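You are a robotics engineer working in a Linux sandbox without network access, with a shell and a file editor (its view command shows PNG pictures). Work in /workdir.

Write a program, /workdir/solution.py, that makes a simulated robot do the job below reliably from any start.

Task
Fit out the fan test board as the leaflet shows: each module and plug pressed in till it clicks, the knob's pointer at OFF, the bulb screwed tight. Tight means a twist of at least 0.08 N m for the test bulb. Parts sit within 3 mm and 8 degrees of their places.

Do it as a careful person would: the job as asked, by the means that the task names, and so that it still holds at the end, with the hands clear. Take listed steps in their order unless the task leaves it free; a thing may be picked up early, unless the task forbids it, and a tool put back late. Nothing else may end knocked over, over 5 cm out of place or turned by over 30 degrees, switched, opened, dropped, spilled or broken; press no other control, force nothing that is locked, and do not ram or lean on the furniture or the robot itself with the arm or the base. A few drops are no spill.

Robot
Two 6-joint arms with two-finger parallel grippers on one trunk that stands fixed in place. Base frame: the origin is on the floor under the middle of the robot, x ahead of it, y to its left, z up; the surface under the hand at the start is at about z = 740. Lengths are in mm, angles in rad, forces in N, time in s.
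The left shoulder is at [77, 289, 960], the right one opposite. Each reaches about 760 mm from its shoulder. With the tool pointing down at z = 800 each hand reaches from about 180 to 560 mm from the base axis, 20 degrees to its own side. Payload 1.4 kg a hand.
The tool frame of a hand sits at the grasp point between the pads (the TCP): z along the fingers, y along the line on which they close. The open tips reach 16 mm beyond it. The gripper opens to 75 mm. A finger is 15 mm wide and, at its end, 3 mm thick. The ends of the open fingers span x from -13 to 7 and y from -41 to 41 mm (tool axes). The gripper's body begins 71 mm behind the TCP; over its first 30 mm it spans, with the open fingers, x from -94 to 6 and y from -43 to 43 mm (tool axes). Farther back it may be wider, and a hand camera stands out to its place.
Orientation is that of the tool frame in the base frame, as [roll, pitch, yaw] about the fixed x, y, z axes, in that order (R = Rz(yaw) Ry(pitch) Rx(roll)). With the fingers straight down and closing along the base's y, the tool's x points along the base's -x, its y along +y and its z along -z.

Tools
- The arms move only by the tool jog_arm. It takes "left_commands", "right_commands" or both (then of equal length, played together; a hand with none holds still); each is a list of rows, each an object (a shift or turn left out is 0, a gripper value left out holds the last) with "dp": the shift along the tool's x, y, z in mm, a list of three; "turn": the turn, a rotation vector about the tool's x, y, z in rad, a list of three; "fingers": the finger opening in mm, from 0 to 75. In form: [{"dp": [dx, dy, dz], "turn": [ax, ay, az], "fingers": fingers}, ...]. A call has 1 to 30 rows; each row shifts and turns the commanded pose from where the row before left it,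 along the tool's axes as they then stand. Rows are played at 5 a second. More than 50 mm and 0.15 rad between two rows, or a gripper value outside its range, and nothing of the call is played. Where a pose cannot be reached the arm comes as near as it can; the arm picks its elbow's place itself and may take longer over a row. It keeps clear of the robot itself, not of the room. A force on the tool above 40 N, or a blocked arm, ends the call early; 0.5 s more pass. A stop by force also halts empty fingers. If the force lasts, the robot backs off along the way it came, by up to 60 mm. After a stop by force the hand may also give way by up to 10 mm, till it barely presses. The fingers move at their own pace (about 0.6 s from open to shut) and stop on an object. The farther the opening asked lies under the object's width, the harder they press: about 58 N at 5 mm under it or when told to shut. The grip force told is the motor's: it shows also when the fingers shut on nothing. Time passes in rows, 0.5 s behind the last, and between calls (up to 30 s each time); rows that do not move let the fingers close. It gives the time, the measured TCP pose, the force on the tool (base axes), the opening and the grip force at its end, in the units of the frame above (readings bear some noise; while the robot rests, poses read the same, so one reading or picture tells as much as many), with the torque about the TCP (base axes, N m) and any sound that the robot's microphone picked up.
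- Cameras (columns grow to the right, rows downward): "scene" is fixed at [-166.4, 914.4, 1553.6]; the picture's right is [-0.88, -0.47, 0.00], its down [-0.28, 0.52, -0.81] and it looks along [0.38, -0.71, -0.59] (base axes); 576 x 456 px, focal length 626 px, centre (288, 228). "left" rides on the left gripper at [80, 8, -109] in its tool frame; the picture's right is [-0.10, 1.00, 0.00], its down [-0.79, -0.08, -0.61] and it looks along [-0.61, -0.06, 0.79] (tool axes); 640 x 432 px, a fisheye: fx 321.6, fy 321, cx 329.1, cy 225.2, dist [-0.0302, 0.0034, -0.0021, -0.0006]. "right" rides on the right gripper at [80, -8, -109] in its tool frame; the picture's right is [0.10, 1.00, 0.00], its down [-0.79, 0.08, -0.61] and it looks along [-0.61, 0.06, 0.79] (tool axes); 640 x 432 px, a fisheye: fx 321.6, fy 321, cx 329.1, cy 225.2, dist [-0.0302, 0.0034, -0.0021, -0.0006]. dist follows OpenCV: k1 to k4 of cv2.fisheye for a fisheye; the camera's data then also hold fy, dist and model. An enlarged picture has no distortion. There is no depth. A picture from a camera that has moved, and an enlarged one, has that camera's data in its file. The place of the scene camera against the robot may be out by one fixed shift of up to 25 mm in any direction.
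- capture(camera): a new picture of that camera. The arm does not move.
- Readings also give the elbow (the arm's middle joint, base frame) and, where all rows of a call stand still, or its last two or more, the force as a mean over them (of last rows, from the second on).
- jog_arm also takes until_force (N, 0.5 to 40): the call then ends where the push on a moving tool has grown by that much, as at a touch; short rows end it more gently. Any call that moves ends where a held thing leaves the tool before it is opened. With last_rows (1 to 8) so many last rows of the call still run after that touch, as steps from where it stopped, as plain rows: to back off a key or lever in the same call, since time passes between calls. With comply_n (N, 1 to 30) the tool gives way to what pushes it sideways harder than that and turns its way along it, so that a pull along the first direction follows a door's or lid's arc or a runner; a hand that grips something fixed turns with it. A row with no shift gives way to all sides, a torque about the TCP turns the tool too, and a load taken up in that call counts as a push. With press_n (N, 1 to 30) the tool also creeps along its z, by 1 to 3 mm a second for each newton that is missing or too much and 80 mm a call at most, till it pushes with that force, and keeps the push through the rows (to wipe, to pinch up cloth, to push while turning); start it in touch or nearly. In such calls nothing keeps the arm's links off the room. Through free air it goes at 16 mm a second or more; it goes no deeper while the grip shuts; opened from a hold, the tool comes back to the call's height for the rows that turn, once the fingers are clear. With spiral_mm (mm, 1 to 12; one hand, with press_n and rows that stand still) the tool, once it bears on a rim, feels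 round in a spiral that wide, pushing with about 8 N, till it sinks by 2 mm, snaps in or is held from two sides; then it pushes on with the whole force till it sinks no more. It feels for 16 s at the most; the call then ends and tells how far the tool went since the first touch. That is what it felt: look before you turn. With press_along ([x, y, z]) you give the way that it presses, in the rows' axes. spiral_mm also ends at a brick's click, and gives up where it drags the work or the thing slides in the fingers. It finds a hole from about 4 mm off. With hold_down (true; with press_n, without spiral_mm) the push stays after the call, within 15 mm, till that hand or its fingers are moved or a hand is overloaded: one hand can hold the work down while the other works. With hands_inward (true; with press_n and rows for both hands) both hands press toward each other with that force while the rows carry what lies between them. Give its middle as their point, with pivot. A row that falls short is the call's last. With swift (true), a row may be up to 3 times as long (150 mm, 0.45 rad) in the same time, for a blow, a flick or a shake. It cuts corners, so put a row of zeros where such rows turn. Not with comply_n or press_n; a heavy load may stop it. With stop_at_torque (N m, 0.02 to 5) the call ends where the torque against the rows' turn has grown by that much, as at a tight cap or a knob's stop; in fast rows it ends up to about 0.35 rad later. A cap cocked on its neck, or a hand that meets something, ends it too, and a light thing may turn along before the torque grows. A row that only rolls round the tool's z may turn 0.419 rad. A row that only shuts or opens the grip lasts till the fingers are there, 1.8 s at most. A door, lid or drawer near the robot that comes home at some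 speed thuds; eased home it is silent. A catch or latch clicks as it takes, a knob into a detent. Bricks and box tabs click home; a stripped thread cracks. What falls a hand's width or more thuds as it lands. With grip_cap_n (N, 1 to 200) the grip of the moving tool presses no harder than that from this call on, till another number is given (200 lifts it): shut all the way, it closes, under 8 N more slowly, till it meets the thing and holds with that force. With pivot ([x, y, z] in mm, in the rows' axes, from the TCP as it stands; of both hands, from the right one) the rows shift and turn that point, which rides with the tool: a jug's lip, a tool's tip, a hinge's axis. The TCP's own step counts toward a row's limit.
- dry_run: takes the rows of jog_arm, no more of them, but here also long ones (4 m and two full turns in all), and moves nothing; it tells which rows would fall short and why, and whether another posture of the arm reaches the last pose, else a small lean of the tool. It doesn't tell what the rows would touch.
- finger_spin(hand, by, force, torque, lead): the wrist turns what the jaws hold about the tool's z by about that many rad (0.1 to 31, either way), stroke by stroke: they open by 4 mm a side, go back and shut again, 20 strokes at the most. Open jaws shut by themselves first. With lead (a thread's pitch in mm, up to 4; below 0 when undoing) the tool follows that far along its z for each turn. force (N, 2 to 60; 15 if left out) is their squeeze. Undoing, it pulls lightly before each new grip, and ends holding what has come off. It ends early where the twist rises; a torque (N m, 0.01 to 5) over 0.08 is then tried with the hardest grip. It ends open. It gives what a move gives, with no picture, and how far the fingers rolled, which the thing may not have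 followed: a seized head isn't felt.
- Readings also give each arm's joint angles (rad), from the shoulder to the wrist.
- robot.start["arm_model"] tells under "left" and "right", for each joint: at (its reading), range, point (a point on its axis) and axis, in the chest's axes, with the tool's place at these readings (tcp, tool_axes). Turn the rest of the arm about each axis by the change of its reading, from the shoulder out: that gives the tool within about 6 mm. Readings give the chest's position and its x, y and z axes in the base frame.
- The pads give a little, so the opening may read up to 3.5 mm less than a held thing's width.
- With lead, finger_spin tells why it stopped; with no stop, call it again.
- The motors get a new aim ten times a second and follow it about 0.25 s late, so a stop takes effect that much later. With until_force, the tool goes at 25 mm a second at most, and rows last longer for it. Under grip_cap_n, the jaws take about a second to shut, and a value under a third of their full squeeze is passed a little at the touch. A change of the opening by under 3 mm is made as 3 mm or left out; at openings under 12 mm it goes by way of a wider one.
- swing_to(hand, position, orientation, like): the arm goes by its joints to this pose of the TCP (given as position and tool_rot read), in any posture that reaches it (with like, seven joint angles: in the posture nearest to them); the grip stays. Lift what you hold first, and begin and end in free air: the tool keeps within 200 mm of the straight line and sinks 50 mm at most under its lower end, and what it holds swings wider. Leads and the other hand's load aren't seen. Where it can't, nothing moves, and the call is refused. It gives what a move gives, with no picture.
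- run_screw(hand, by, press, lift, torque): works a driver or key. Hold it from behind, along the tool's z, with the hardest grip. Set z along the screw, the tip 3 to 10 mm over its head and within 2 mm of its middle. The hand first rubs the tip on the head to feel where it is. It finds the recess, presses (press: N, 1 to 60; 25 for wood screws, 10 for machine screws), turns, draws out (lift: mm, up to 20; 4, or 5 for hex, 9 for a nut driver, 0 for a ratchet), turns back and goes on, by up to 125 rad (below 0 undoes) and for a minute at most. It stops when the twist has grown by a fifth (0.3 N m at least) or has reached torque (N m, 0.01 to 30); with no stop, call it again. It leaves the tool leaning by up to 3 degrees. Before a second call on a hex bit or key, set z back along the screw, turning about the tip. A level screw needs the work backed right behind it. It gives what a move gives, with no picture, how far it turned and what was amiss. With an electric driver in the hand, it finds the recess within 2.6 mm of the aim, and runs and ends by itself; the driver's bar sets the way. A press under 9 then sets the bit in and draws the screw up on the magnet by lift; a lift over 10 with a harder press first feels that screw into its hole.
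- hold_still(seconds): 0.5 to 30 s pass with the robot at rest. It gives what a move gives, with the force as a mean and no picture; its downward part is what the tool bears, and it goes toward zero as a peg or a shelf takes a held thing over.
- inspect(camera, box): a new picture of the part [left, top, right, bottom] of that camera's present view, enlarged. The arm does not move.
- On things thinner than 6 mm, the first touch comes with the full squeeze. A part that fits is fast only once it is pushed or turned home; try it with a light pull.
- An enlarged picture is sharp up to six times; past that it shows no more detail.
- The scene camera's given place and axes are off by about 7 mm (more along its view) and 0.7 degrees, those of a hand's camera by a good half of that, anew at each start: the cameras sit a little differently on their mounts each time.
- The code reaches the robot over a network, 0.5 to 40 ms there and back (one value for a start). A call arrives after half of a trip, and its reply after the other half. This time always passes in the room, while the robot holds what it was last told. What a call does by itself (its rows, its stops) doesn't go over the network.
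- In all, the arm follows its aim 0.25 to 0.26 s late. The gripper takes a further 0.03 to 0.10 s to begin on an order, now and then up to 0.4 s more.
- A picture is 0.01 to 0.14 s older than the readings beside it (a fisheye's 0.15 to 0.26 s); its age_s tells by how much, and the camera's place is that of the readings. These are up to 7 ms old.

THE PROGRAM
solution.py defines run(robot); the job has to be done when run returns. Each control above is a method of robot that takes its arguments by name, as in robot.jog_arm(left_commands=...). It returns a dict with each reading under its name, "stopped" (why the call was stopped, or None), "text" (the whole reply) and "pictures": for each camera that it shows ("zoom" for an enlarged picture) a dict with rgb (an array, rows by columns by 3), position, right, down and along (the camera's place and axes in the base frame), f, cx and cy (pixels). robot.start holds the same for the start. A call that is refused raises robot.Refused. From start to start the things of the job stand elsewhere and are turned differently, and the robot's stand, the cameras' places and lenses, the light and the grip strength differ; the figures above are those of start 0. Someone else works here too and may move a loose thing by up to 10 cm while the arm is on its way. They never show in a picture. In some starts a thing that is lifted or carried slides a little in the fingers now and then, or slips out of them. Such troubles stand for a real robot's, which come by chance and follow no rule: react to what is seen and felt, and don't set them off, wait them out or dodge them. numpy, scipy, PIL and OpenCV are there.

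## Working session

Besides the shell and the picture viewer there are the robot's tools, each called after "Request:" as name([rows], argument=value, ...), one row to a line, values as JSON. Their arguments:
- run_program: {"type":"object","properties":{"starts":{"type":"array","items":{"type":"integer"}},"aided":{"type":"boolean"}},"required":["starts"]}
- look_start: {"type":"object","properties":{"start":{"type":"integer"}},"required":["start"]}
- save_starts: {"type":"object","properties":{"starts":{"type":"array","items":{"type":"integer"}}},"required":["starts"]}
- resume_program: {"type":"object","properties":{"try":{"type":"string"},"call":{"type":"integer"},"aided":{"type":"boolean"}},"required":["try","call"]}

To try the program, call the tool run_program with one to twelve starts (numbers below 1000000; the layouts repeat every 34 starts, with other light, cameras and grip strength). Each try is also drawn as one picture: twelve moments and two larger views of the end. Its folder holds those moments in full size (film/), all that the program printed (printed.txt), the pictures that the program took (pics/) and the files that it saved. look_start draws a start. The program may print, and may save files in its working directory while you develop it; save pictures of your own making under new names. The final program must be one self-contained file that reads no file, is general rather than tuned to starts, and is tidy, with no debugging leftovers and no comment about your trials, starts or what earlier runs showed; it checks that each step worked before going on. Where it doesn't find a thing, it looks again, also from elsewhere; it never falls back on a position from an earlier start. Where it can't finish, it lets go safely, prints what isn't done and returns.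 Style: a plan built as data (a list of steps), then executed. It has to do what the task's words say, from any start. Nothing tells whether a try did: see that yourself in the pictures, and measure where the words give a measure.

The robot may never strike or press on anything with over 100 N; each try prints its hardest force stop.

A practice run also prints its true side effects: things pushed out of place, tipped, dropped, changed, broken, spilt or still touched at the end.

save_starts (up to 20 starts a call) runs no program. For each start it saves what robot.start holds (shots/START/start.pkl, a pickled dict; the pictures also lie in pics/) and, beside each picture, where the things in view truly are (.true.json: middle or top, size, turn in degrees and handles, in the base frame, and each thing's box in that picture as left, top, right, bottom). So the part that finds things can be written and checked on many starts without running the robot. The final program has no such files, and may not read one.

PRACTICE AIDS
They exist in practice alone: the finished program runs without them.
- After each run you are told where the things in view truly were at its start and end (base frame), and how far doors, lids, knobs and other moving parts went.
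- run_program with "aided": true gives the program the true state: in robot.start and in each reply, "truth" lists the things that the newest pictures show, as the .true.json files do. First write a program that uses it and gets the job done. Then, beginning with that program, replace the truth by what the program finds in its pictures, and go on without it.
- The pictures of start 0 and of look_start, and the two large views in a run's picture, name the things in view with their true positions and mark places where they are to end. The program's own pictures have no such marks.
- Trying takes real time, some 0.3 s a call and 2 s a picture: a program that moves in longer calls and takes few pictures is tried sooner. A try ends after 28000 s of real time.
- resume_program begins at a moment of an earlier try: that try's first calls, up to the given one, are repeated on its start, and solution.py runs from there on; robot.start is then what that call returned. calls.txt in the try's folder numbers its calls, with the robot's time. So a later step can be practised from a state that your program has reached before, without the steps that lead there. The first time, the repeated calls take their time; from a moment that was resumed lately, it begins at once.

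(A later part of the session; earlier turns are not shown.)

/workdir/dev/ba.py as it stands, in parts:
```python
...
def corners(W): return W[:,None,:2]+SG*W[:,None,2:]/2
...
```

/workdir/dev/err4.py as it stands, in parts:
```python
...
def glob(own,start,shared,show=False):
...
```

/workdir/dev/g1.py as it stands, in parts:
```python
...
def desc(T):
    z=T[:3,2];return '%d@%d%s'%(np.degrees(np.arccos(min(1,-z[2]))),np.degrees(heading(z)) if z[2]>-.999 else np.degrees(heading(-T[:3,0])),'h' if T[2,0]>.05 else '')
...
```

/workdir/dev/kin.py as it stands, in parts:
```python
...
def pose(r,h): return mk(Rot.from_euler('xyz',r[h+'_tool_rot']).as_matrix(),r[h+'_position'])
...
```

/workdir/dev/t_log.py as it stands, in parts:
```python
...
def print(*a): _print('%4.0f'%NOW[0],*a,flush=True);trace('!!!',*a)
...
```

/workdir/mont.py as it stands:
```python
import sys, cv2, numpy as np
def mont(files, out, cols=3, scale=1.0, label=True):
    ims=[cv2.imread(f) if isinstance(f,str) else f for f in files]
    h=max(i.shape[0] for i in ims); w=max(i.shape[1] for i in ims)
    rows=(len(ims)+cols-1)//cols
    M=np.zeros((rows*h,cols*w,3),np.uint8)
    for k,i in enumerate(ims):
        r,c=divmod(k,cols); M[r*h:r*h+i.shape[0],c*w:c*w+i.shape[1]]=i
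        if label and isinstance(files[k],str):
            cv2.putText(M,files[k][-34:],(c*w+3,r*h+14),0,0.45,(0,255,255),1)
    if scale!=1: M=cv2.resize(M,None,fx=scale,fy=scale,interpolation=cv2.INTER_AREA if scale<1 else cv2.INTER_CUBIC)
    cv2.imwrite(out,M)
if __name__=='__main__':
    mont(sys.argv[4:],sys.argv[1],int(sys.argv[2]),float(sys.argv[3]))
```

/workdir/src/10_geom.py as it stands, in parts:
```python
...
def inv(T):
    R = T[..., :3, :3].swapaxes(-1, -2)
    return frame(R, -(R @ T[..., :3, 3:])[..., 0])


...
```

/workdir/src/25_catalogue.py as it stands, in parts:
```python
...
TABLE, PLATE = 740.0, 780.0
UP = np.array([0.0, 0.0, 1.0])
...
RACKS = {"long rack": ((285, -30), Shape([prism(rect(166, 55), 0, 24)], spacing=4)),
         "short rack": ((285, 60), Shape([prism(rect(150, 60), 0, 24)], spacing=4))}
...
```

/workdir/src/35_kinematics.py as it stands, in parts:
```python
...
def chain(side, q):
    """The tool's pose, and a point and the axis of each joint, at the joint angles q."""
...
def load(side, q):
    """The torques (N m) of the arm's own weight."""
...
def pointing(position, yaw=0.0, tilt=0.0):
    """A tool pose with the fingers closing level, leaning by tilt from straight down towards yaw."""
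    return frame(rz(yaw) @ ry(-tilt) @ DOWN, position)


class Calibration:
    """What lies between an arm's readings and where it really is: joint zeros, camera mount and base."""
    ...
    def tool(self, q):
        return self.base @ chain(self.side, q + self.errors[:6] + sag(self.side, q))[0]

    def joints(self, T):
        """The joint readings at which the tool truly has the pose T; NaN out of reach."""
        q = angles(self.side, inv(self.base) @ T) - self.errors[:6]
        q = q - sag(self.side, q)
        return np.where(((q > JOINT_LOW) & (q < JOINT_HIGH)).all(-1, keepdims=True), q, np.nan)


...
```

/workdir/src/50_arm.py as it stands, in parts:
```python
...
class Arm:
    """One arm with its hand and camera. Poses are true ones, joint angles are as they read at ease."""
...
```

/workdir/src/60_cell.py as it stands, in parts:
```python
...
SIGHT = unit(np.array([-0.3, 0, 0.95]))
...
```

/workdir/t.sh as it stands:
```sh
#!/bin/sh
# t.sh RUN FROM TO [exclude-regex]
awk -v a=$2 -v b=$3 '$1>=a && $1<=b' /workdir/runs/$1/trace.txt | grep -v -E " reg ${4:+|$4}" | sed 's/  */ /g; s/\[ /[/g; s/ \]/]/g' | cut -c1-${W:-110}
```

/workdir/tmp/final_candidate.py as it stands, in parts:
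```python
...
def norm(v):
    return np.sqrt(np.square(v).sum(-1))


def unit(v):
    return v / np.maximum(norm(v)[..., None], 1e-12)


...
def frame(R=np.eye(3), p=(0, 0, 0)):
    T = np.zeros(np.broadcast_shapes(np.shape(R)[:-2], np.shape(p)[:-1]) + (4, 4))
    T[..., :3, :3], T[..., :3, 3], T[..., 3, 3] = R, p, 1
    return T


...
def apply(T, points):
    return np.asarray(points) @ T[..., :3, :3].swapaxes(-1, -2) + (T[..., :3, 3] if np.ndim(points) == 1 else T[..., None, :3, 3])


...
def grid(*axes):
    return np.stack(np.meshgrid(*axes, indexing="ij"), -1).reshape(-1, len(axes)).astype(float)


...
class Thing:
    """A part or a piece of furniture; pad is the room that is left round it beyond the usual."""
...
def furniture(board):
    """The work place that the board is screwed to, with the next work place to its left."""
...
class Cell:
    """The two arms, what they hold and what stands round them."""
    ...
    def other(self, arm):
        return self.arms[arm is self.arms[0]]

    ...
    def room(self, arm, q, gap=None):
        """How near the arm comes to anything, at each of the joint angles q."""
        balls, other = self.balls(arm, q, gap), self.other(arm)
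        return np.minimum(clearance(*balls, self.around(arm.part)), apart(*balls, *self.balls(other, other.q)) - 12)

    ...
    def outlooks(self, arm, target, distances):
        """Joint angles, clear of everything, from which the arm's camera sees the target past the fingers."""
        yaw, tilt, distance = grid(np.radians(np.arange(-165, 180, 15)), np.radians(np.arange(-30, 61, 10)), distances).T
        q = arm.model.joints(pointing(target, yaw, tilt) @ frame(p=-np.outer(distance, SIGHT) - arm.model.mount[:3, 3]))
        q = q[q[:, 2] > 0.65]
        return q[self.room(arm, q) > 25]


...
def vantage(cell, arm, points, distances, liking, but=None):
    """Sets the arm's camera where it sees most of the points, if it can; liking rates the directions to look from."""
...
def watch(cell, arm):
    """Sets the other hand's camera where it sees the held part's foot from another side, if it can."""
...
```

View /workdir/tmp/m.png

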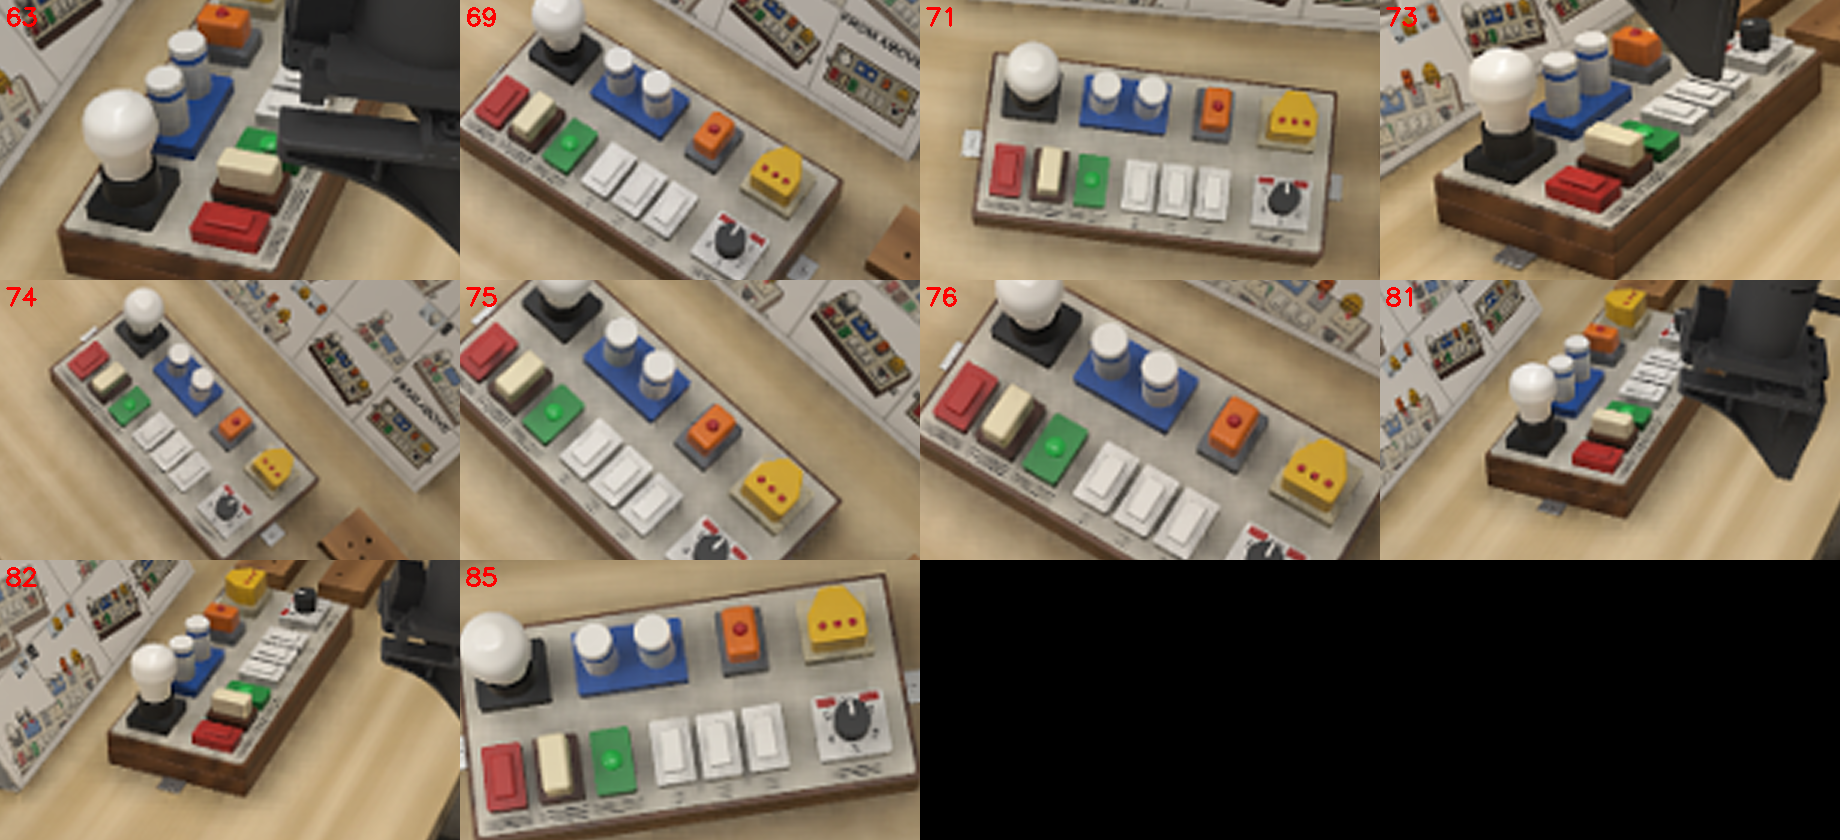

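```bash
cd /workdir && cat src/70_sight.py | sed -n 1,143p; ./t.sh 042_start63 1215 1240 | cut -c1-120; ./t.sh 042_start63 1630 1900 | grep -v "reg \|settled\|leaned" | cut -c1-110 | head -n 90
```

```text
# ---------------------------------------------------------------- looking closely

def look(cell, arm, points):
    """A view of the points that knows what may hide them."""
    view, other = arm.shoot(points), cell.other(arm)
    view.covers = ([(t, 0.4) for t in cell.parts] + finger_covers(other.tool, other.gap, 3)
                   + [(t, -3.5 if t.kind in RACKS else -0.6) for t in cell.fixed if t.kind == "board" or t.kind in RACKS])
    return view


def surroundings(part, margin):
    return part.middle + grid([-1, 1], [-1, 1], [-1, 1]) * (0.6 * part.shape.radius + margin)


def stations(way, step):
    """Shifts from none up to way, about step apart."""
    return frame(p=np.linspace(0 * way, way, 1 + round(norm(way) / step)))


def register(cell, view, doubt):
    """Moves a view to where the board and its modules show it to be, and gives that motion."""
    def attempt(motion):
        view.move(motion)
        A = adjoint(inv(view.camera) @ cell.board)
        fit = fit_shape([view], BOARD, cell.board, A.T @ stiffness(1.5, 0.3) @ A, 3.5, box, 900, modules)
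        view.move(inv(motion))
        return fit.score, cell.board @ inv(fit.pose) @ motion

    box, modules = next(t for t in cell.fixed if t.kind == "board"), [t for t in cell.fitted if t.kind not in LOOSE]
    score, motion = max(map(attempt, stations(-doubt, 5)), key=lambda pair: pair[0])
    motion = motion if score > 0.35 else np.eye(4)
    trace("reg %.2f" % score, deg6(offset(view.camera, motion @ view.camera)))  #dev
    view.move(motion)
    return motion


def vantage(cell, arm, points, distances, liking, but=None):
    """Sets the arm's camera where it sees most of the points, if it can; liking rates the directions to look from."""
    target, other = points.mean(0), cell.other(arm)
    q = cell.outlooks(arm, target, distances)
    eyes = (arm.model.tool(q) @ arm.model.mount)[:, :3, 3]
    merit = liking(unit(eyes - target)) - norm(eyes - target) / 400 - 0.15 * abs(q - arm.q).max(1) - 0.6 * stretch(q)
    covers = finger_covers(other.tool, other.gap, 3) + [(t, 0.4) for t in cell.parts + cell.fixed if t.kind in (*SHAPES, "board")]
    centres, radii = cell.balls(other, other.q)
    for k in np.argsort(-merit)[:120]:
        free = (cdist(np.linspace(target, eyes[k], 12), centres[radii > 0]) - radii[radii > 0]).min() > 5
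        merit[k] += 2 * free * unhidden(points, eyes[k], covers, but).mean()
    for k in np.argsort(-merit)[:3]:
        with suppress(Trouble):
            cell.travel(arm, q[k], 0)
            trace("vantage %.2f" % merit[k], arm.hand, unit(eyes[k] - target), norm(eyes[k] - target).round())  #dev
            return True
    return False


def unmask(cell, view, part, fit):
    """Puts the list of parts right if one that fits badly is clearly of another kind."""
    kinds = sorted({step.kind for step in PLAN[len(cell.fitted):]} - {part.kind})
    merit, kind, other = recognise(view, kinds, view.pixels(part.middle))
    trace("  other kind", kind, "%.2f against %.2f" % (merit, credit(view, part.kind, fit)))  #dev
    if merit > max(credit(view, part.kind, fit) + 0.1, 0.6) and overlaps(Thing(kind, other.pose), [part]):
        cell.parts[cell.parts.index(part)] = Thing(kind, other.pose)
        raise Trouble(f"what seemed to be the {part.kind} is the {kind}")


def locate(cell, arm, part, way=np.zeros(3)):
    """Measures a part that lies in view, even if it has toppled or shifted, perhaps along way; one that isn't there is forgotten."""
    way = way + arm.doubt
    view = look(cell, arm, np.vstack([surroundings(part, 22), surroundings(part, 22) + way]))
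    view.covers = [cover for cover in view.covers if cover[0] is not part]
    fit = max((best_lie(view, part.kind, start, 7) for start in stations(way, 8) @ part.pose), key=lambda fit: fit.score)
    for usual in (True, False):
        if fit.score < 0.6:
            floor = max(apply(part.pose, part.shape.corners)[:, 2].min(), TABLE)
            merit, _, other = recognise(view, [part.kind], view.pixels(part.middle + way / 2), floor, usual)
            trace("  again %.2f: %.2f %.2f" % (fit.score, merit, other.score if other else 0))  #dev
            if merit > 0.38 and other.score > 0.62:
                fit = max(fit, best_lie(view, part.kind, other.pose, 3), key=lambda fit: fit.score)
    trace("locate %.2f shown %.2f" % (fit.score, fit.shown), deg6(offset(part.pose, fit.pose)))  #dev
    if fit.score < 0.62:
        unmask(cell, view, part, fit)
    if fit.score < 0.45:
        cell.forget(part)
        raise Trouble(f"the {part.kind} isn't where it was")
    part.pose = fit.pose


def fit_held(arm, views, tool, turns=False):
    """Measures where the part sits in the fingers; with turns, also how it is turned.

    Edges of the board can pass for the part's, so it is taken to sit as it first did, unless it has clearly slid.
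    """
    part, first = arm.part, arm.held if arm.first_held is None else arm.first_held
    A = adjoint(shift(z=-11) @ first)
    spread = np.linalg.inv(A.T @ stiffness((3, 0.8, 3), (1.2, 5, 1.2)) @ A)
    spread[5, 5] += 0.03 * (part.kind in ("knob", "capacitor"))
    prior = np.linalg.inv(spread)
    fit = fit_shape(views, part.shape, tool @ first, prior, 3.5, but=part)
    for least, slips in ((0.58, grid([-6, 0, 6], [0, 7], [-0.25, 0, 0.25])), (0.48, grid([-10, 0, 10], [-4, 4, 12], np.arange(-1.2, 1.3, 0.3)))):
        if fit.score < least:
            poses = tool @ shift(slips[:, 0], 0, slips[:, 1] + 11) @ frame(ry(slips[:, 2])) @ shift(z=-11) @ first
            fit = max([fit] + [fit_shape(views, part.shape, pose, prior, 5, but=part, most=120) for pose in poses],
                      key=lambda other: other.score * min(other.shown + 0.6, 1) - 0.005 * norm(offset(other.pose, tool @ first) * np.repeat([1, 30], 3)))
    slid = arm.first_held is None or turns
    if not slid:
        steady = fit_shape(views, part.shape, tool @ first, 30 * prior, 1.2, but=part)
        slid = fit.score > steady.score + 0.08
        fit = fit if slid else steady
    if turns and part.kind in ROUND:
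        fit = best_turn(views, part.kind, fit.pose, prior, part, 0.02)
    trace("held %.2f shown %.2f" % (fit.score, fit.shown), deg6(offset(arm.held, inv(tool) @ fit.pose)), "SLID" * (slid and arm.first_held is not None and not turns))  #dev
    if fit.score < 0.4:
        raise Trouble(f"the {part.kind} isn't seen in the fingers")
    arm.held, part.pose = inv(tool) @ fit.pose, fit.pose
    if slid:
        arm.first_held = arm.held


def check_held(cell, arm):
    fit_held(arm, [look(cell, arm, surroundings(arm.part, 15))], arm.tool)


def sight(cell, arm, watching):
    """Measures the held part against the board, and gives its pose in the frame of the tool as that reads."""
    part = arm.part
    views = [look(cell, eye, surroundings(part, 45)) for eye in [arm, cell.other(arm)][:1 + watching]]
    tool = register(cell, views[0], arm.doubt) @ arm.tool
    part.pose = tool @ arm.held
    if watching:
        register(cell, views[1], cell.other(arm).doubt)
    fit_held(arm, views, tool, watching)
    return inv(arm.tool) @ part.pose


def watch(cell, arm):
    """Sets the other hand's camera where it sees the held part's foot from another side, if it can."""
    part = arm.part
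    foot = part.shape.corners[part.shape.corners[:, 2] < 0.1]
    foot = apply(part.pose, foot[::1 + len(foot) // 8] - UP)
    own = unit(apply(arm.tool, arm.model.mount[:3, 3]) - foot.mean(0))
    return vantage(cell, cell.other(arm), np.vstack([foot, foot - 14 * UP * (part.pose[2, 3] > PLATE + 26)]), [190, 260, 340],
                   lambda rays: norm(np.cross(rays, own)) - 0.4 * abs(rays[:, 2] - 0.4))

1219 at grip [0.5 -0.6 -0.5 -0.3 0.2 0.] 38.1 24.0
1222 held 0.76 shown 0.69 [-0.2 0.1 0.6 -0.5 -0. -0.1] 
1222 carry ['enter 0.8']
1231 held 0.68 shown 0.69 [-0.1 -0. -0.1 0. -0.4 -0.1] 
1231 seen [-2.3 0.9 16.1 -0.4 0.3 0.2]
1235 settled 0.3 [-0.2 0.1 -0.7 -0. 0. 0.]
1235 held 0.68 shown 0.69 [-0. 0. -0. -0. 0.1 0.] 
1235 seen [-0. 0.5 -0.6 0. -0. 0.]
1235 settled 0.9 [-0. 0.5 -0.6 0. -0. 0.]
1239 leaned [0.5 0.7 -0.2 0.8 0. -0.1]
1240 leaned [0.6 1.2 -0.4 0.8 0.1 -0.]
1635 held 0.63 shown 0.70 [0. 0.1 0.1 0. -0. -0.] 
1635 missed [0.5 1.3 -0. 1.2 -0.2 0.]
1637 !!! capacitor: the capacitor won't enter
1639 carry ['enter 15.9', 'hand_over inf', 'put_down 14.7']
1653 held 0.73 shown 0.70 [-0.2 -0.1 -0.3 0. -0. 0.] 
1658 put [1.7 0. -1.5 0.2 -0.5 0.1]
1661 capacitor left cost 0.2 15@26 w24 
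1668 locate 0.76 shown 1.00 [-0.4 -0.9 -0.6 0.4 0.8 58.2]
1672 at grip [0.3 -0.2 0.5 0.2 0.1 0.1] 40.2 23.0
1676 held 0.71 shown 0.66 [-0.7 0. 0. -1.3 -0.5 -4.1] 
1676 carry ['enter 0.2']
1687 vantage 2.02 right [-0.8 -0.5 0.2] 260.0
1687 held 0.74 shown 0.65 [0.4 0.1 -0.1 -15.8 0.2 -59.5] 
1687 seen [-1.5 1.5 17.5 0.8 -0.3 61.4]
1703 vantage 1.97 right [-0.2 -0.9 0.4] 340.0
1704 held 0.74 shown 0.65 [-0.3 -0.2 0.3 0.6 -0.1 1.6] 
1704 seen [-0.8 0.6 16. -0. 0. -1.6]
1713 held 0.77 shown 0.65 [0.1 -0. 0. 0.2 0.1 0.3] 
1713 seen [-1.1 1.4 -2.2 0.2 -0.2 -0.3]
1716 held 0.75 shown 0.65 [0. 0. -0. -0.2 0. -0.] 
1716 seen [1.7 -0.3 1.9 -0.3 -0.9 0.2]
1722 held 0.76 shown 0.64 [-0.1 -0. 0. 0.1 -0. 0.1] 
1722 seen [-1.2 0.4 -0.1 -0.2 -0.2 -0.2]
1730 held 0.76 shown 0.64 [-0.1 -0. 0. -0. -0.1 -0.3] 
1730 missed [-1.4 0.6 -0.1 -0.2 0.1 0.1]
1732 held 0.76 shown 0.64 [0.1 -0. -0.1 -0.2 0.1 -0.6] 
1732 seen [-2. 1. -1. -0.1 0. 0.7]
1737 held 0.75 shown 0.65 [-0. -0. 0.1 0.2 0. 0.8] 
1737 seen [-1.5 0.8 -1. -0.2 -0.1 -0.7]
1745 held 0.55 shown 0.63 [-0. 1.7 1.3 -1.7 0.9 -0.6] 
1745 missed [-0.6 -0.6 -1.4 -0.4 -2. 0.9]
1747 held 0.57 shown 0.65 [-0.4 -0.4 0.2 0.3 -0.3 -0.4] 
1747 seen [-0.4 -0.9 -0.4 -0.6 -1.6 1.2]
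1754 held 0.52 shown 0.70 [2.1 -0.1 1. 0.1 -2.5 -0.2] 
1754 seen [0.1 1.8 -4. -2.3 0.6 0.2]
1761 held 0.69 shown 0.65 [-3.1 -1.1 0.3 1.4 2.2 1.9] 
1761 seen [-6.9 -1. -3.9 2.3 0.4 -2.]
1767 held 0.52 shown 0.70 [3.7 0.8 -0.4 -0.9 -1.7 -0.8] 
1767 seen [1.2 3.6 -2.2 -1.7 0.4 1.1]
1773 held 0.49 shown 0.70 [-0.4 0.4 0. -0.6 -0.5 -1.2] 
1773 seen [1.1 -0.7 1.9 -0.5 -0.6 1.3]
1783 F 13 [0.1 -0.5 8.3 -0.3 -0.3 -0.] -1 
1785 F 20 [0.7 -0.5 8.4 -0.3 -0.4 -0.] -1 
1787 !!! capacitor: the capacitor is caught on the rim
1789 carry ['enter 3.3']
1791 vantage 2.11 right [-0.2 -0.9 0.4] 340.0
1793 held 0.72 shown 0.65 [-2.1 -0.9 -2.6 0.8 1.6 -1.] 
1793 seen [1.2 -2. 39.9 1.5 -0.9 0.7]
1800 held 0.77 shown 0.65 [0.1 -0. 0.2 0.4 0.2 1.6] 
1800 seen [-1.7 0.4 -0.1 0.2 -0.1 -1.6]
1810 F 13 [-0. 1.6 4.7 0.1 -0.5 -0.1] -1 
1812 F 20 [-0.2 1.2 -0.2 0. -0.3 -0.1] 0 
1821 ===== capacitor
1821 capacitor right cost 0.6 2@88 w23 
1836 locate 0.76 shown 1.00 [0.8 -0. 0.4 -0.1 11.8 -0.]
1845 at grip [-0. -1.8 0.2 1.3 0.1 -0.3] 31.1 24.0
1848 held 0.69 shown 0.76 [0.7 -0.1 0.5 1.2 -0.2 0.2] 
1848 carry ['enter inf', 'hand_over 5.2']
1855 held 0.73 shown 0.76 [-0. 0. -0. -0. -0. -0.] 
1862 offered 0.75 shown 0.81 [-0.7 1. -0.5 -0.3 -0.2 -0.1] 38@109h 50@-60h
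1868 at grip [0.8 -0.9 -0.6 -0.1 -0. -0.2] 33.5 24.0
1876 held 0.71 shown 0.65 [0.2 -0.2 0.3 0.1 -0.2 -0.2] 
1876 carry ['enter 0.3']
1890 vantage 2.11 right [-0. -1. 0.2] 260.0
1890 held 0.72 shown 0.65 [-0.3 0.2 0.3 -0.9 -0.1 -2.2] 
1890 seen [-2.4 0.5 14.5 0.1 0.7 2.4]
1897 held 0.75 shown 0.64 [-0.1 -0.2 0.1 1. 0. 2.2] 
1897 seen [0.8 -0.3 0.2 -0.1 -0.2 -2.7]
```

```bash
cd /workdir && cat dev/k5.py; grep -n -A4 '"capacitor":' src/25_catalogue.py | cut -c1-200; grep -n -A3 '"capacitor socket":' src/25_catalogue.py | cut -c1-200
```

```text
"""RUN t0 t1 x y z: crops round a fixed point in all views that show it"""
from dev.rv import *
run=sys.argv[1];t0,t1,x,y,z=map(float,sys.argv[2:7]);ims=[]
L,V=views(run,t0,t1)
for v in V:
    p=np.array([x,y,z]);c=v.pixels(p)
    if apply(inv(v.camera),p)[2]<20 or (c<0).any() or (c>v.size).any(): continue
    r=90*v.f/norm(p-v.eye);M=np.array([[130/r,0,130-c[0]*130/r],[0,130/r,130-c[1]*130/r]]);im=cv2.warpAffine(v.rgb[...,::-1],M,(260,260),flags=cv2.INTER_CUBIC)
    cv2.circle(im,(130,130),30,(0,0,255),1);cv2.putText(im,'%d %s'%(v.shot['time'],v.shot['hand'][0]),(3,14),0,.5,(0,0,255),1);ims.append(im)
ims=ims[:18];ims+=[ims[0]*0]*(-len(ims)%6);cv2.imwrite(os.environ.get('F','tmp/m.png'),np.vstack([np.hstack(ims[i:i+6]) for i in range(0,len(ims),6)]))
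64:    "capacitor": Shape([lathe([(12, 12), (12, 52.2), (11.2, 53)], n=32), pin(1.5, 12, 0, -5), pin(1.5, 12, 0, 5)],
65-                       [(at(circle(12.05, n=32), z), at(circle(1, n=32), 0)) for z in (41.4, 46.5)], 1.2),
66-    "neon tester": Shape([pillow(rect(22, 34), 4.05, 16.2, 38.2, 4), pin(2, 16.2, 0, -8), pin(2, 16.2, 0, 8),
67-                          lathe([(5, 38), (3, 41.2)], n=16)], spacing=1.2),
68-    "three-pin plug": Shape([pillow(PLUG_OUTLINE, 4, 16.3, 40, 1.5), pin(3.5, 16.3, 0, 11), pin(2.5, 16.3, -9.5, -8),
--
84:         "bulb": (WHITE, 0), "fuse carrier": (CREAM, 2), "knob": (BLACK, 1), "capacitor": (WHITE, 2),
85-         "neon tester": ((1.55, 0.9, 0.55, 0.8), 2), "three-pin plug": ((1.36, 1.13, 0.51, 0.9), 1)}
86-TABLE_HUE = np.array([1.115, 1.02, 0.865])
87-ROUND = ("bulb", "knob", "capacitor")
88-LOOSE = (*ROUND, "fuse carrier", "neon tester", "three-pin plug")
50:    "capacitor socket": module(74, marks=holes(*[(1.75, x, y) for x, y in grid([-19, 19], [-5, 5])])),
51-    "two-pin socket": module(32, marks=holes((2.25, 0, -8), (2.25, 0, 8))),
52-    "three-pin socket": module(48, marks=holes((3.75, 0, 11), (2.75, -9.5, -8), (2.75, 9.5, -8))),
53-    "main switch": module(26, [pillow(rect(15, 30), 2.05, 22, 31, 2)]),
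--
80:LOOKS = {"bulb holder": (BLACK, 2), "capacitor socket": ((0.57, 0.87, 1.56, 0.9), 2),
81-         "two-pin socket": ((0.93, 0.98, 1.09, 0.98), 2), "three-pin socket": (CREAM, 1),
82-         "main switch": ((1.55, 0.71, 0.74, 0.72), 2), "fuse base": ((1.22, 0.91, 0.87, 0.57), 2),
83-         "pilot lamp": ((0.65, 1.46, 0.89, 0.72), 2), "rocker switch": (WHITE, 2), "fan regulator": (WHITE, 1),
```

```bash
cd /workdir && cat dev/rv.py | head -n 40; cat dev/g6.py | head -n 40; python3 - <<'EOF'
import pickle,numpy as np
np.set_printoptions(precision=1,suppress=True,linewidth=190)
L=pickle.load(open('/workdir/runs/042_start63/log.pkl','rb'))
for c in L['calls']:
    t=c['reply']['time_s']
    if 1195<t<1236: print('%.1f'%t,c['hand'],np.degrees(c['q']),c['reply'].get(c['hand']+'_position'),c['reply']['stopped'])
EOF
```

```text
"""views of a logged run"""
from dev.lib import *
def views(run,t0=0,t1=1e9):
    run='/workdir/runs/'+run
    L=pickle.load(open(run+'/log.pkl','rb'));files=sorted(glob.glob(run+'/pics/*_zoom.png'),key=lambda f:int(f.split('/')[-1].split('_')[0]));out=[]
    for m,f in zip(L['shots'],files):
        if t0<=m['time']<=t1:
            j=json.load(open(f[:-3]+'json'));j['rgb']=np.ascontiguousarray(cv2.imread(f)[...,::-1]);j.update(f=m['f'],cx=m['cx'],cy=m['cy'])
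            T=m['camera']@inv(Calibration(SIDES[m['hand']],L['errors'][m['hand']]).mount) if 'errors' in L else np.eye(4)
            v=View(j,m['camera'],finger_covers(T,m['gap'],1.0),m['white']);v.shot=m;out.append(v)
    return L,out
def mosaic(views,board,z,low=(-300,-560),high=(380,560),step=1.1):
    X,Y=np.meshgrid(np.arange(high[0],low[0],-step),np.arange(high[1],low[1],-step),indexing='ij')
    P=np.stack([X+board[0,3],Y+board[1,3],np.full_like(X,z)],-1);best=np.zeros(X.shape);im=np.zeros(X.shape+(3,),np.uint8)
    for v in views:
        uv=v.pixels(P).astype(np.float32);w=unit(v.camera[:3,3]-P)[...,2]*((uv>1)&(uv<v.size-2)).all(-1)
        r=cv2.remap(v.rgb,uv,None,cv2.INTER_LINEAR);m=w>best;im[m]=r[m];best[m]=w[m]
    return np.ascontiguousarray(im[...,::-1])
def survey_views(run):
    L,V=views(run,0,400);V=[v for v in V if not v.shot['parts']];return L,V[19:] if len(V)>=36 else V[-18:]
if __name__=='__main__':
    L,V=survey_views(sys.argv[1]);print(len(V));cv2.imwrite('tmp/m.png',mosaic(V,L['board'],755))
"""planner-level test of tumbled parts: LAYOUTS(comma) [kind..]"""
from dev.g1 import *
import dev.lib as lib
OUT=[]
class Done(Exception): pass
def tipped(part,pose):
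    sh=part.shape;R=pose[:3,:3]
    best=max(((up,rest) for rest in rests(part.kind) for up in likenesses(part.kind)@rest[2,:3]@R.T),key=lambda p:p[0][2])[0]
    if best[2]<.9999: R=turn(unit(np.cross(best,UP))*math.acos(best[2]))@R
    return stood(sh,R,[*apply(pose,sh.centre)[:2],TABLE])
def take(cell,part,g,choose):
    OUT.append('%s%s%.1f[%s w%d]'%('fetch' if g.back is not UP else '',g.arm.hand[0].upper(),g.cost,desc(part.pose@g.tool),g.width)+('('+part.kind+')')*(part is not TARGET[0]))
    hold(g.arm,part,g);cell.tried=g;g.arm.strikes=0;part.pose=shift(z=45)@part.pose
def put_down(cell,arm,goal):
    part=arm.part;arm.part=None;part.pose=tipped(part,goal);cell.shun();OUT.append('put%s'%np.round(goal[2,:3],1).tolist())
def hand_over(cell,giver,g,pose):
    part=giver.part;giver.part=None;hold(g.arm,part,g);part.pose=pose;OUT.append('hand[w%d]'%g.width)
def enter(cell,arm,seat):
    OUT.append('seat%.1f'%seatings(cell,arm,seat)[1].min());raise Done
def shove(cell,part): raise Trouble('shove')
for f in (take,put_down,hand_over,enter,shove): setattr(lib,f.__name__,f)
lib.trace=lambda *a:None
TARGET=[None]
def trial(k,n,rest,seed):
    c=cell_for(k);rng=np.random.default_rng(seed)
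    for s in PLAN[:n]:
        p=next(p for p in c.parts if p.kind==s.kind and p not in c.fitted);p.pose=seat_of(c,s).pose;c.fitted.append(p)
    s=PLAN[n];same=[p for p in c.parts if p.kind==s.kind and p not in c.fitted];part=same[0]
    for p in same[1:]: c.parts.remove(p)
    c.at_hand=list(c.parts);spots=free_spots(c,part);TARGET[0]=part
    part.pose=frame(rz(rng.uniform(0,6.3)),spots[rng.integers(len(spots))])@rest;OUT.clear()
    try:
        for _ in range(14): advance(c,s)
    except Done: return True
    except Trouble as e: OUT.append(str(e))
    return False
if __name__=='__main__':
  bad=tot=moves=0
  for k in [int(a) for a in sys.argv[1].split(',')]:
    for n,s in enumerate(PLAN):
1196.0 right [ 36.2  51.6  67.1  53.6  87.6 -26.4] [442.0, -36.3, 815.4] None
1196.9 right [ 35.9  51.5  67.1  53.6  87.5 -26.4] [442.6, -36.9, 815.3] None
1199.1 right [ 35.9  49.3  60.8  62.   87.5 -26.5] [443.1, -36.6, 859.9] None
1203.5 right [ -4.7 -20.1 110.7  76.2  90.1   0.1] [246.5, -316.3, 1021.7] None
1204.3 right [ -4.9 -20.1 110.6  76.2  90.1   0.1] [246.6, -315.8, 1021.7] None
1209.1 left [ 48.9  31.4 106.8  -3.2  73.7 -13.3] [361.5, -103.9, 845.4] None
1210.6 left [ 49.   35.8 108.   -8.9  73.8 -13.3] [362.0, -106.4, 814.6] None
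1212.9 left [ 49.6  39.  110.4 -15.5  74.5 -13.9] [359.4, -105.9, 788.8] None
1214.9 left [ 49.5  41.5 110.5 -17.8  74.4 -13.9] [361.5, -104.2, 773.4] None
1216.4 left [ 49.5  42.1 110.5 -17.9  74.4 -13.9] [360.4, -102.9, 768.8] None
1217.6 left [ 49.3  42.1 110.5 -18.6  73.  -13.7] [360.3, -105.5, 771.2] None
1218.7 left [ 49.3  42.1 110.5 -18.6  73.9 -13.7] [362.3, -104.1, 770.8] None
1219.7 left [ 49.2  42.1 110.5 -18.6  73.8 -13.7] [362.3, -104.2, 770.9] None
1221.8 left [ 49.2  35.6 109.4 -10.7  73.8 -13.8] [362.4, -103.3, 812.6] None
1225.9 left [ 46.6  13.   89.1  32.5  72.  -15.8] [354.3, -68.1, 1028.4] None
1230.9 left [ 41.   46.4  84.3  43.8 133.9 -92.3] [499.0, 114.9, 865.3] None
1233.1 left [ 41.   48.7  84.6  41.4 134.3 -92.5] [500.5, 114.2, 848.2] None
1234.2 left [ 41.   48.7  84.6  40.7 134.3 -92.5] [501.9, 113.0, 848.6] None
1235.4 left [ 41.   48.7  84.6  41.1 134.3 -92.5] [501.1, 113.8, 848.4] None
```

```bash
cd /workdir && cat dev/lib.py | head -n 30; sed -n 1,25p dev/g1.py; cat > dev/w5.py <<'EOF'
"""replay of watch(): RUN t"""
from dev.rv import *
import dev.lib as lib
np.set_printoptions(precision=2,suppress=True,linewidth=190)
class R:
    Refused=Exception
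def restore(run,t):
    L=pickle.load(open(f'/workdir/runs/{run}/log.pkl','rb'))
    r=R();r.start=pickle.load(open(glob.glob('/workdir/shots/*/start.pkl')[0],'rb'))
    c=Cell(r);c.board=L['board'];m=[s for s in L['shots'] if s['time']<=t+.2][-1]
    c.fixed=furniture(c.board)+[Thing(n,p,RACKS[n][1]) for n,p in L['racks']];c.parts=[Thing(n,p) for n,p in m['parts']]
    for a in c.arms:
        a.model=Calibration(a.side,L['errors'][a.hand])
        last=[x for x in L['calls'] if x['hand']==a.hand and x['reply']['time_s']<=t+.2][-1];a.q=last['q'];a.gap=last['reply'][a.hand+'_grip_width']
        if m['part'] is not None and m['hand']==a.hand:
            a.part=c.parts[m['part']];a.held=inv(a.model.tool(m['q']))@a.part.pose;a.pinched=a.gap;a.part.pose=a.tool@a.held
    return c
def follow(a,path,*k,**kw): a.q=path[-1]
Arm.follow=follow
if __name__=='__main__':
    c=restore(sys.argv[1],float(sys.argv[2]));arm=next(a for a in c.arms if a.part);o=c.other(arm)
    _t=Cell.travel
    def travel(c,a,q,f=None):
        print('goal',np.degrees(q),a.model.tool(q)[:3,3],c.room(a,np.array([a.q,q])))
        _t(c,a,q,f)
    Cell.travel=travel
    print(len(c.outlooks(o,arm.part.pose[:3,3],[190,260,340])),c.room(o,o.q),np.degrees(o.q))
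    print(watch(c,arm))
EOF
python3 -m dev.w5 042_start63 1231.2
```

```text
import sys,glob,pickle,json,time,os
sys.path.insert(0,'/workdir'); sys.path.insert(0,'/workdir/dev')
for _f in sorted(glob.glob('/workdir/src/[0-9]*.py')):
    exec(compile(open(_f).read(),_f,'exec'))
from mont import mont
trace=print
def desc(T):
    z=T[:3,2];return '%d@%d%s'%(np.degrees(np.arccos(min(1,-z[2]))),np.degrees(heading(z)) if z[2]>-.999 else np.degrees(heading(-T[:3,0])),'h' if T[2,0]>.05 else '')
def deg6(x): return np.r_[x[:3],np.degrees(x[3:])]
np.set_printoptions(precision=2,suppress=True,linewidth=170)
def campose(p):
    u,_,v=np.linalg.svd(np.c_[p['right'],p['down'],p['along']]);return frame(u@v,p['position'])
def draw(view,items,gamma=0.7,scale=1,crop=None):
    im=(255*(view.rgb[...,::-1]/255.)**gamma).astype(np.uint8)
    if scale!=1: im=cv2.resize(im,None,fx=scale,fy=scale,interpolation=cv2.INTER_CUBIC)
    im=np.ascontiguousarray(im);allp=[]
    for it in items:
        shape,pose=it[:2];col=it[2] if len(it)>2 else (0,0,255)
        idx,_=shape.seen_from(apply(inv(pose),view.camera[:3,3]))
        P=apply(pose,shape.points[idx]);ok=view.shows(P,but=it[3] if len(it)>3 else None)
        uv=(view.pixels(P)+.5)*scale-.5;allp.append(uv)
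        for (u,v),o in zip(uv,ok):
            if o: cv2.circle(im,(int(round(u*8)),int(round(v*8))),6,col,-1,cv2.LINE_AA,3)
    if crop:
        uv=np.vstack(allp);c=(uv.min(0)+uv.max(0))/2;r=(uv.max(0)-uv.min(0)).max()*.6
        M=np.array([[crop/2/r,0,crop/2-c[0]*crop/2/r],[0,crop/2/r,crop/2-c[1]*crop/2/r]])
        im=cv2.warpAffine(im,M,(crop,crop),flags=cv2.INTER_AREA)
    return im
def show6(T): return np.r_[T[:3,3],np.degrees(turn_of(T[:3,:3]))]
def load_shots(run):
from dev.fake import *
def cell_for(k):
    b,R,F,E,A=pickle.load(open(f'/workdir/tmp/found{k}.pkl','rb'));c=Cell(Fake(0));c.board=b
    for a in c.arms:a.model=Calibration(a.side,E[a.hand])
    c.fixed=furniture(b)+[Thing(n,p,RACKS[n][1]) for n,p in R];c.parts=[Thing(n,p) for n,p in F];return c
def desc(T):
    z=T[:3,2];return '%d@%d%s'%(np.degrees(np.arccos(min(1,-z[2]))),np.degrees(heading(z)) if z[2]>-.999 else np.degrees(heading(-T[:3,0])),'h' if T[2,0]>.05 else '')
def hold(arm,part,g): arm.part,arm.held,arm.gap=part,inv(g.tool),g.width-1.5
if __name__=='__main__':
  for k in [int(a) for a in sys.argv[1:]]:
    c=cell_for(k);done=[];t=time.time();out=[]
    for s in PLAN:
        t1=time.time();seat=Seat(c.board@shift(s.x,s.y,s.z),s.depth);o=s.kind[:9]+':';easy=True
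        part=min((p for p in c.parts if p.kind==s.kind and p not in done),key=lambda p:norm(p.middle-[380,-100,750]))
        for hop in range(6):
            P=Prospects(c,part,seat);arm=c.holder(part)
            if not arm:
                g=P.best_grip(True);arm=g.arm;fetch=g.back is not UP
                o+=' %s%s%.1f[%s w%d]'%('fetch' if fetch else '',arm.hand[0].upper(),FETCH-g.cost if fetch else g.cost,desc(part.pose@g.tool),g.width if g.width<99 else 0)
                if fetch and g.cost>FETCH: o+=' FAIL';easy=False;break
                easy&=not fetch and g.width<WIDE;hold(arm,part,g)
            goals,costs=seatings(c,arm,seat);cs=costs.min()
            ch,g,M=P.best_meeting(arm) if cs>REGRIP+1 else (np.inf,0,0);cp,place=P.best_place(arm) if cs>REGRIP+1 and (ch>HAND_OVER+2.5 or part.pose[2,2]>.9) else (np.inf,0)
            if np.isinf(min(cs,ch,cp)): o+=' STUCK';easy=False;break
            if cs<=min(ch,cp): o+=' seat%.1f[%s]'%(cs,desc(goals[costs.argmin()]@inv(arm.held)));easy&=cs<3;break
0 38.85111958979701 [ -4.87 -20.1  110.59  76.21  90.08   0.11]
False
```

```bash
cd /workdir && sed -n 112,188p src/65_plan.py; python3 -m dev.k5 042_start63 1225 1262 511 121 790; cp tmp/m.png tmp/m1.png; python3 - <<'EOF'
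import pickle,numpy as np
np.set_printoptions(precision=2,suppress=True,linewidth=190)
L=pickle.load(open('/workdir/runs/042_start63/log.pkl','rb'))
for s in L['shots']:
    if 1205<s['time']<1232 or 1650<s['time']<1706:
        for k,p in s['parts']:
            if k=='capacitor' and p[1,3]>-250: print('%.0f'%s['time'],s['hand'],p[:3,3],p[:3,2],p[:3,1])
EOF
```

```text
    def handing(self, giver, tools, widths):
        """What a hand-over costs from each of the giver's grips (columns) to each of the taker's, as far as that is worth knowing."""
        takers = self.takers(giver)
        costs = np.full((len(takers) + 1, len(tools)), np.inf)
        for row, grip in zip(costs, takers):
            open_ = np.isfinite(widths) & ((costs.min(0) > grip.cost + 0.3) | (len(tools) == 1))
            room = hands_apart(tools[open_], widths[open_], grip.tool, grip.width)
            row[open_] = np.where(room > 4, grip.cost + 2 * np.exp((4 - room) / 3), np.inf)
        return costs

    def onward(self, wanted):
        """What it costs to seat the part without setting it down, from the wanted grips."""
        costs = self.ends.copy()
        for row, arm, these in zip(costs, self.cell.arms, wanted & (self.ends > HAND_OVER + 1)):
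            row[these] = np.minimum(row[these], self.handing(arm, self.tools[these], self.widths[these]).min(0))
        return costs

    def on_table(self, places, costs):
        """Adds what it costs to hold the part at each of the places, which lie alike, for the most promising grips."""
        totals = np.full((len(places),) + costs.shape, np.inf, np.float32)
        for a, arm in enumerate(self.cell.arms):
            promise = costs[a] + slant_costs(places[0] @ self.tools) + 0 * self.widths.clip(0, 99)
            best = np.argsort(promise)[:min(40, np.isfinite(promise).sum())]
            totals[:, a, best] = costs[a, best] + grip_costs(self.things, arm, places[:, None] @ self.tools[best], self.widths[best])
        return totals

    @cached_property
    def stands(self):
        return np.array([frame(rz(np.arange(12) * np.pi / 6), spot) for spot in free_spots(self.cell, self.part)]).reshape(-1, 4, 4)

    @cached_property
    def places(self):
        """For each way in which the part may be set down: poses on the table, and what it costs to go on from them."""
        places, stands = [], self.stands
        for rest in steady(self.part) if len(stands) else ():
            tools = rest @ self.tools
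            level = (slant_costs(tools) < 1.1) & (abs(tools[:, 2, 1]) < 0.15) & np.isfinite(self.widths)
            costs = np.where(level, self.onward(level & (rest[2, 2] < 0.9)) + self.costs, np.inf)
            places.append((stands @ rest, REGRIP + np.minimum(self.on_table(stands @ rest, costs).min((1, 2)), guessed_cost(rest))))
        return places

    def best_grip(self, seating, ready=None):
        """The best grip on the part where it lies, by preference like one that is made ready. Without seating, it is only to be moved."""
        tools, totals = self.part.pose @ self.tools, np.full(self.ends.shape, np.inf)
        picks = np.array([self.costs + grip_costs(self.things, arm, tools, self.widths) + 2 * likeness(self.cell.shunned, arm, tools)
                          - likeness([ready] * bool(ready), arm, tools) for arm in self.cell.arms])
        if seating:
            totals = picks + self.ends
        if totals.min() > REGRIP + 1.2 and picks.min() < 6:
            if seating:
                totals = picks + self.onward(picks < picks.min() + 3)
            if totals.min() > HAND_OVER + 3.5 or self.part.pose[2, 2] > 0.9:
                for poses, left in self.places:
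                    totals = np.minimum(totals, (self.on_table(poses, picks) + left[:, None, None]).min(0))
        if np.isfinite(totals.min()):
            return self.grip(totals)._replace(cost=picks.flat[totals.argmin()])
        return fetch_grip(self.cell, self.part, self.things, ready)

    def best_place(self, arm):
        """The cost and the pose of the best place to set the held part down; as a last resort, leaning as it does now."""
        options, R, shape = [(np.inf, None)], self.part.pose[:3, :3], self.part.shape
        leaning = frame(R, -np.r_[R[:2] @ shape.centre, (shape.corners @ R[2]).min()])
        for poses, left in self.places + [(self.stands @ leaning, REGRIP + 1 + guessed_cost(R))] * bool(self.places):
            costs = left + grip_costs(self.things, arm, poses @ inv(arm.held), arm.gap, 0, 2.5)
            options.append((costs.min(), poses[costs.argmin()]))
        return min(options, key=lambda option: option[0])

    def best_meeting(self, arm):
        """The cost, the taker's grip and the pose of the best hand-over of the held part."""
        takers, costs = self.takers(arm), self.handing(arm, inv(arm.held)[None], np.array([arm.gap + 1.5]))[:, 0]
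        for k in np.argsort(costs)[:min(6, np.isfinite(costs).sum())]:
            pose = meeting(self.cell, arm, takers[k])
            if pose is not None:
                return costs[k], takers[k], pose
        return np.inf, None, None


1211 left [ 381.94 -139.19  753.26] [-0.33  0.94  0.  ] [-0.67 -0.24  0.7 ]
1222 left [ 381.27 -138.5   792.67] [-0.32  0.95  0.  ] [-0.68 -0.23  0.7 ]
1231 left [503.93 129.7  810.34] [0.   0.01 1.  ] [-1.   -0.01  0.  ]
1653 left [319.06 203.62 768.61] [-0.01  0.01  1.  ] [0.86 0.51 0.  ]
1668 left [320.78 203.97 740.02] [-0.01  0.02  1.  ] [0.86 0.51 0.  ]
1676 left [320.07 203.48 783.79] [-0. -0.  1.] [0.01 1.   0.  ]
1687 left [504.21 130.86 812.28] [-0. -0.  1.] [1.   0.01 0.  ]
1687 right [504.21 130.86 812.28] [-0. -0.  1.] [1.   0.01 0.  ]
1704 left [506.87 130.16 811.34] [-0.  0.  1.] [1.   0.02 0.  ]
1704 right [506.87 130.16 811.34] [-0.  0.  1.] [1.   0.02 0.  ]
```

View /workdir/tmp/m1.png

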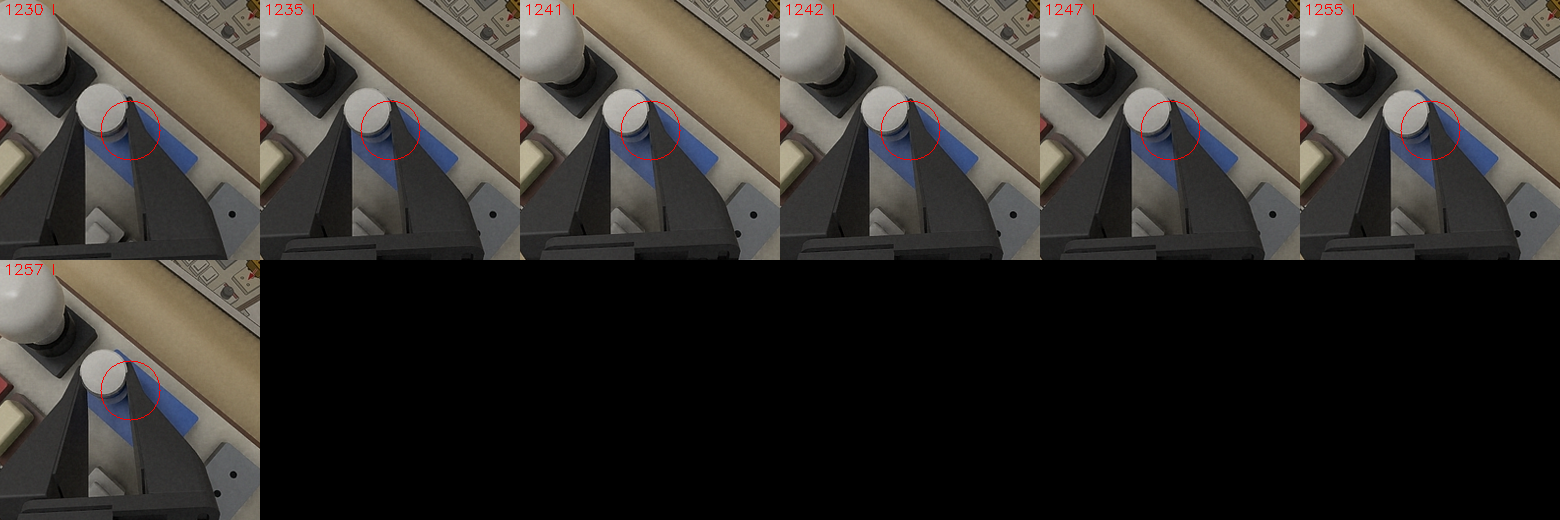

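```bash
cd /workdir && cat > dev/w6.py <<'EOF'
from dev.w5 import *
c=restore('042_start63',1231.2);arm=next(a for a in c.arms if a.part);o=c.other(arm)
print(desc(arm.tool),arm.tool[:3,3],chain(arm.side,arm.q)[1])
target=arm.part.pose[:3,3]
for d in (190,260,340,420,500,580):
    yaw, tilt, distance = grid(np.radians(np.arange(-165, 180, 15)), np.radians(np.arange(-30, 61, 10)), [d]).T
    q = o.model.joints(pointing(target, yaw, tilt) @ frame(p=-np.outer(distance, SIGHT) - o.model.mount[:3, 3]))
    q = q[q[:, 2] > 0.65];r=c.room(o,q)
    print(d,len(q),np.sort(r)[::-1][:8])
for ds in ([420],[500]):
    c=restore('042_start63',1231.2);arm=next(a for a in c.arms if a.part);part=arm.part
    foot = part.shape.corners[part.shape.corners[:, 2] < 0.1]
    foot = apply(part.pose, foot[::1 + len(foot) // 8] - UP)
    own = unit(apply(arm.tool, arm.model.mount[:3, 3]) - foot.mean(0))
    print(vantage(c, c.other(arm), np.vstack([foot, foot - 14 * UP * (part.pose[2, 3] > PLATE + 26)]), ds,
                   lambda rays: norm(np.cross(rays, own)) - 0.4 * abs(rays[:, 2] - 0.4)))
EOF
python3 -m dev.w6
for r in runs/04[012]_start* runs/038_start*; do awk -v r=$r '/===== capacitor$/{c=1} /===== neon/{c=0} c&&/missed/{m++} c&&/vantage/{v++} END{printf "%s missed %d vantage %d | ", substr(r,6), m, v}' $r/trace.txt; done
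```

```text
44@46h [498.24 123.62 862.22] [[  60.    300.    960.  ]
 [  75.1   286.89  960.  ]
 [ 219.5   161.54 1142.03]
 [ 389.28   14.14 1027.69]
 [ 394.64    9.49  954.03]
 [ 394.64    9.49  954.03]]
190 19 [-30.88 -33.64 -34.9  -41.95 -43.02 -43.21 -48.63 -48.67]
260 22 [-21.4  -29.88 -31.53 -33.38 -46.45 -51.53 -52.86 -54.34]
340 22 [-13.89 -17.39 -18.85 -26.02 -30.37 -30.86 -38.06 -40.06]
420 19 [40.   40.   35.24 28.84 20.97 17.14 15.48  5.88]
500 14 [40.   40.   40.   40.   40.   40.   37.79 35.93]
580 9 [ 40.    40.    31.78  30.77  25.95  22.59 -33.18 -33.76]
vantage 1.59 right [-0.   -0.98  0.22] 420.0
True
vantage 1.36 right [-0.   -0.92  0.38] 500.0
True
040_start34 missed 0 vantage 3 | 040_start36 missed 0 vantage 3 | 040_start38 missed 0 vantage 3 | 040_start43 missed 0 vantage 3 | 040_start44 missed 0 vantage 2 | 040_start45 missed 0 vantage 3 | 040_start46 missed 0 vantage 2 | 040_start49 missed 0 vantage 2 | 040_start50 missed 0 vantage 2 | 040_start52 missed 0 vantage 0 | 040_start53 missed 1 vantage 20 | 040_start54 missed 1 vantage 4 | 041_start45 missed 0 vantage 2 | 041_start52 missed 2 vantage 4 | 041_start55 missed 0 vantage 2 | 041_start56 missed 1 vantage 4 | 041_start57 missed 0 vantage 2 | 041_start58 missed 0 vantage 2 | 041_start59 missed 0 vantage 2 | 041_start60 missed 0 vantage 2 | 041_start61 missed 2 vantage 4 | 041_start62 missed 0 vantage 3 | 042_start63 missed 32 vantage 4 | 042_start69 missed 0 vantage 3 | 042_start71 missed 0 vantage 3 | 042_start73 missed 1 vantage 2 | 042_start74 missed 1 vantage 2 | 042_start75 missed 0 vantage 2 | 042_start76 missed 1 vantage 2 | 042_start81 missed 0 vantage 2 | 042_start82 missed 1 vantage 3 | 042_start85 missed 5 vantage 3 | 038_start22 missed 0 vantage 3 | 038_start35 missed 0 vantage 2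 | 038_start37 missed 0 vantage 3 | 038_start39 missed 1 vantage 2 | 038_start40 missed 0 vantage 3 | 038_start41 missed 1 vantage 2 | 038_start42 missed 1 vantage 2 | 038_start47 missed 0 vantage 2 | 038_start48 missed 0 vantage 0 | 038_start51 missed 0 vantage 2 | 
```

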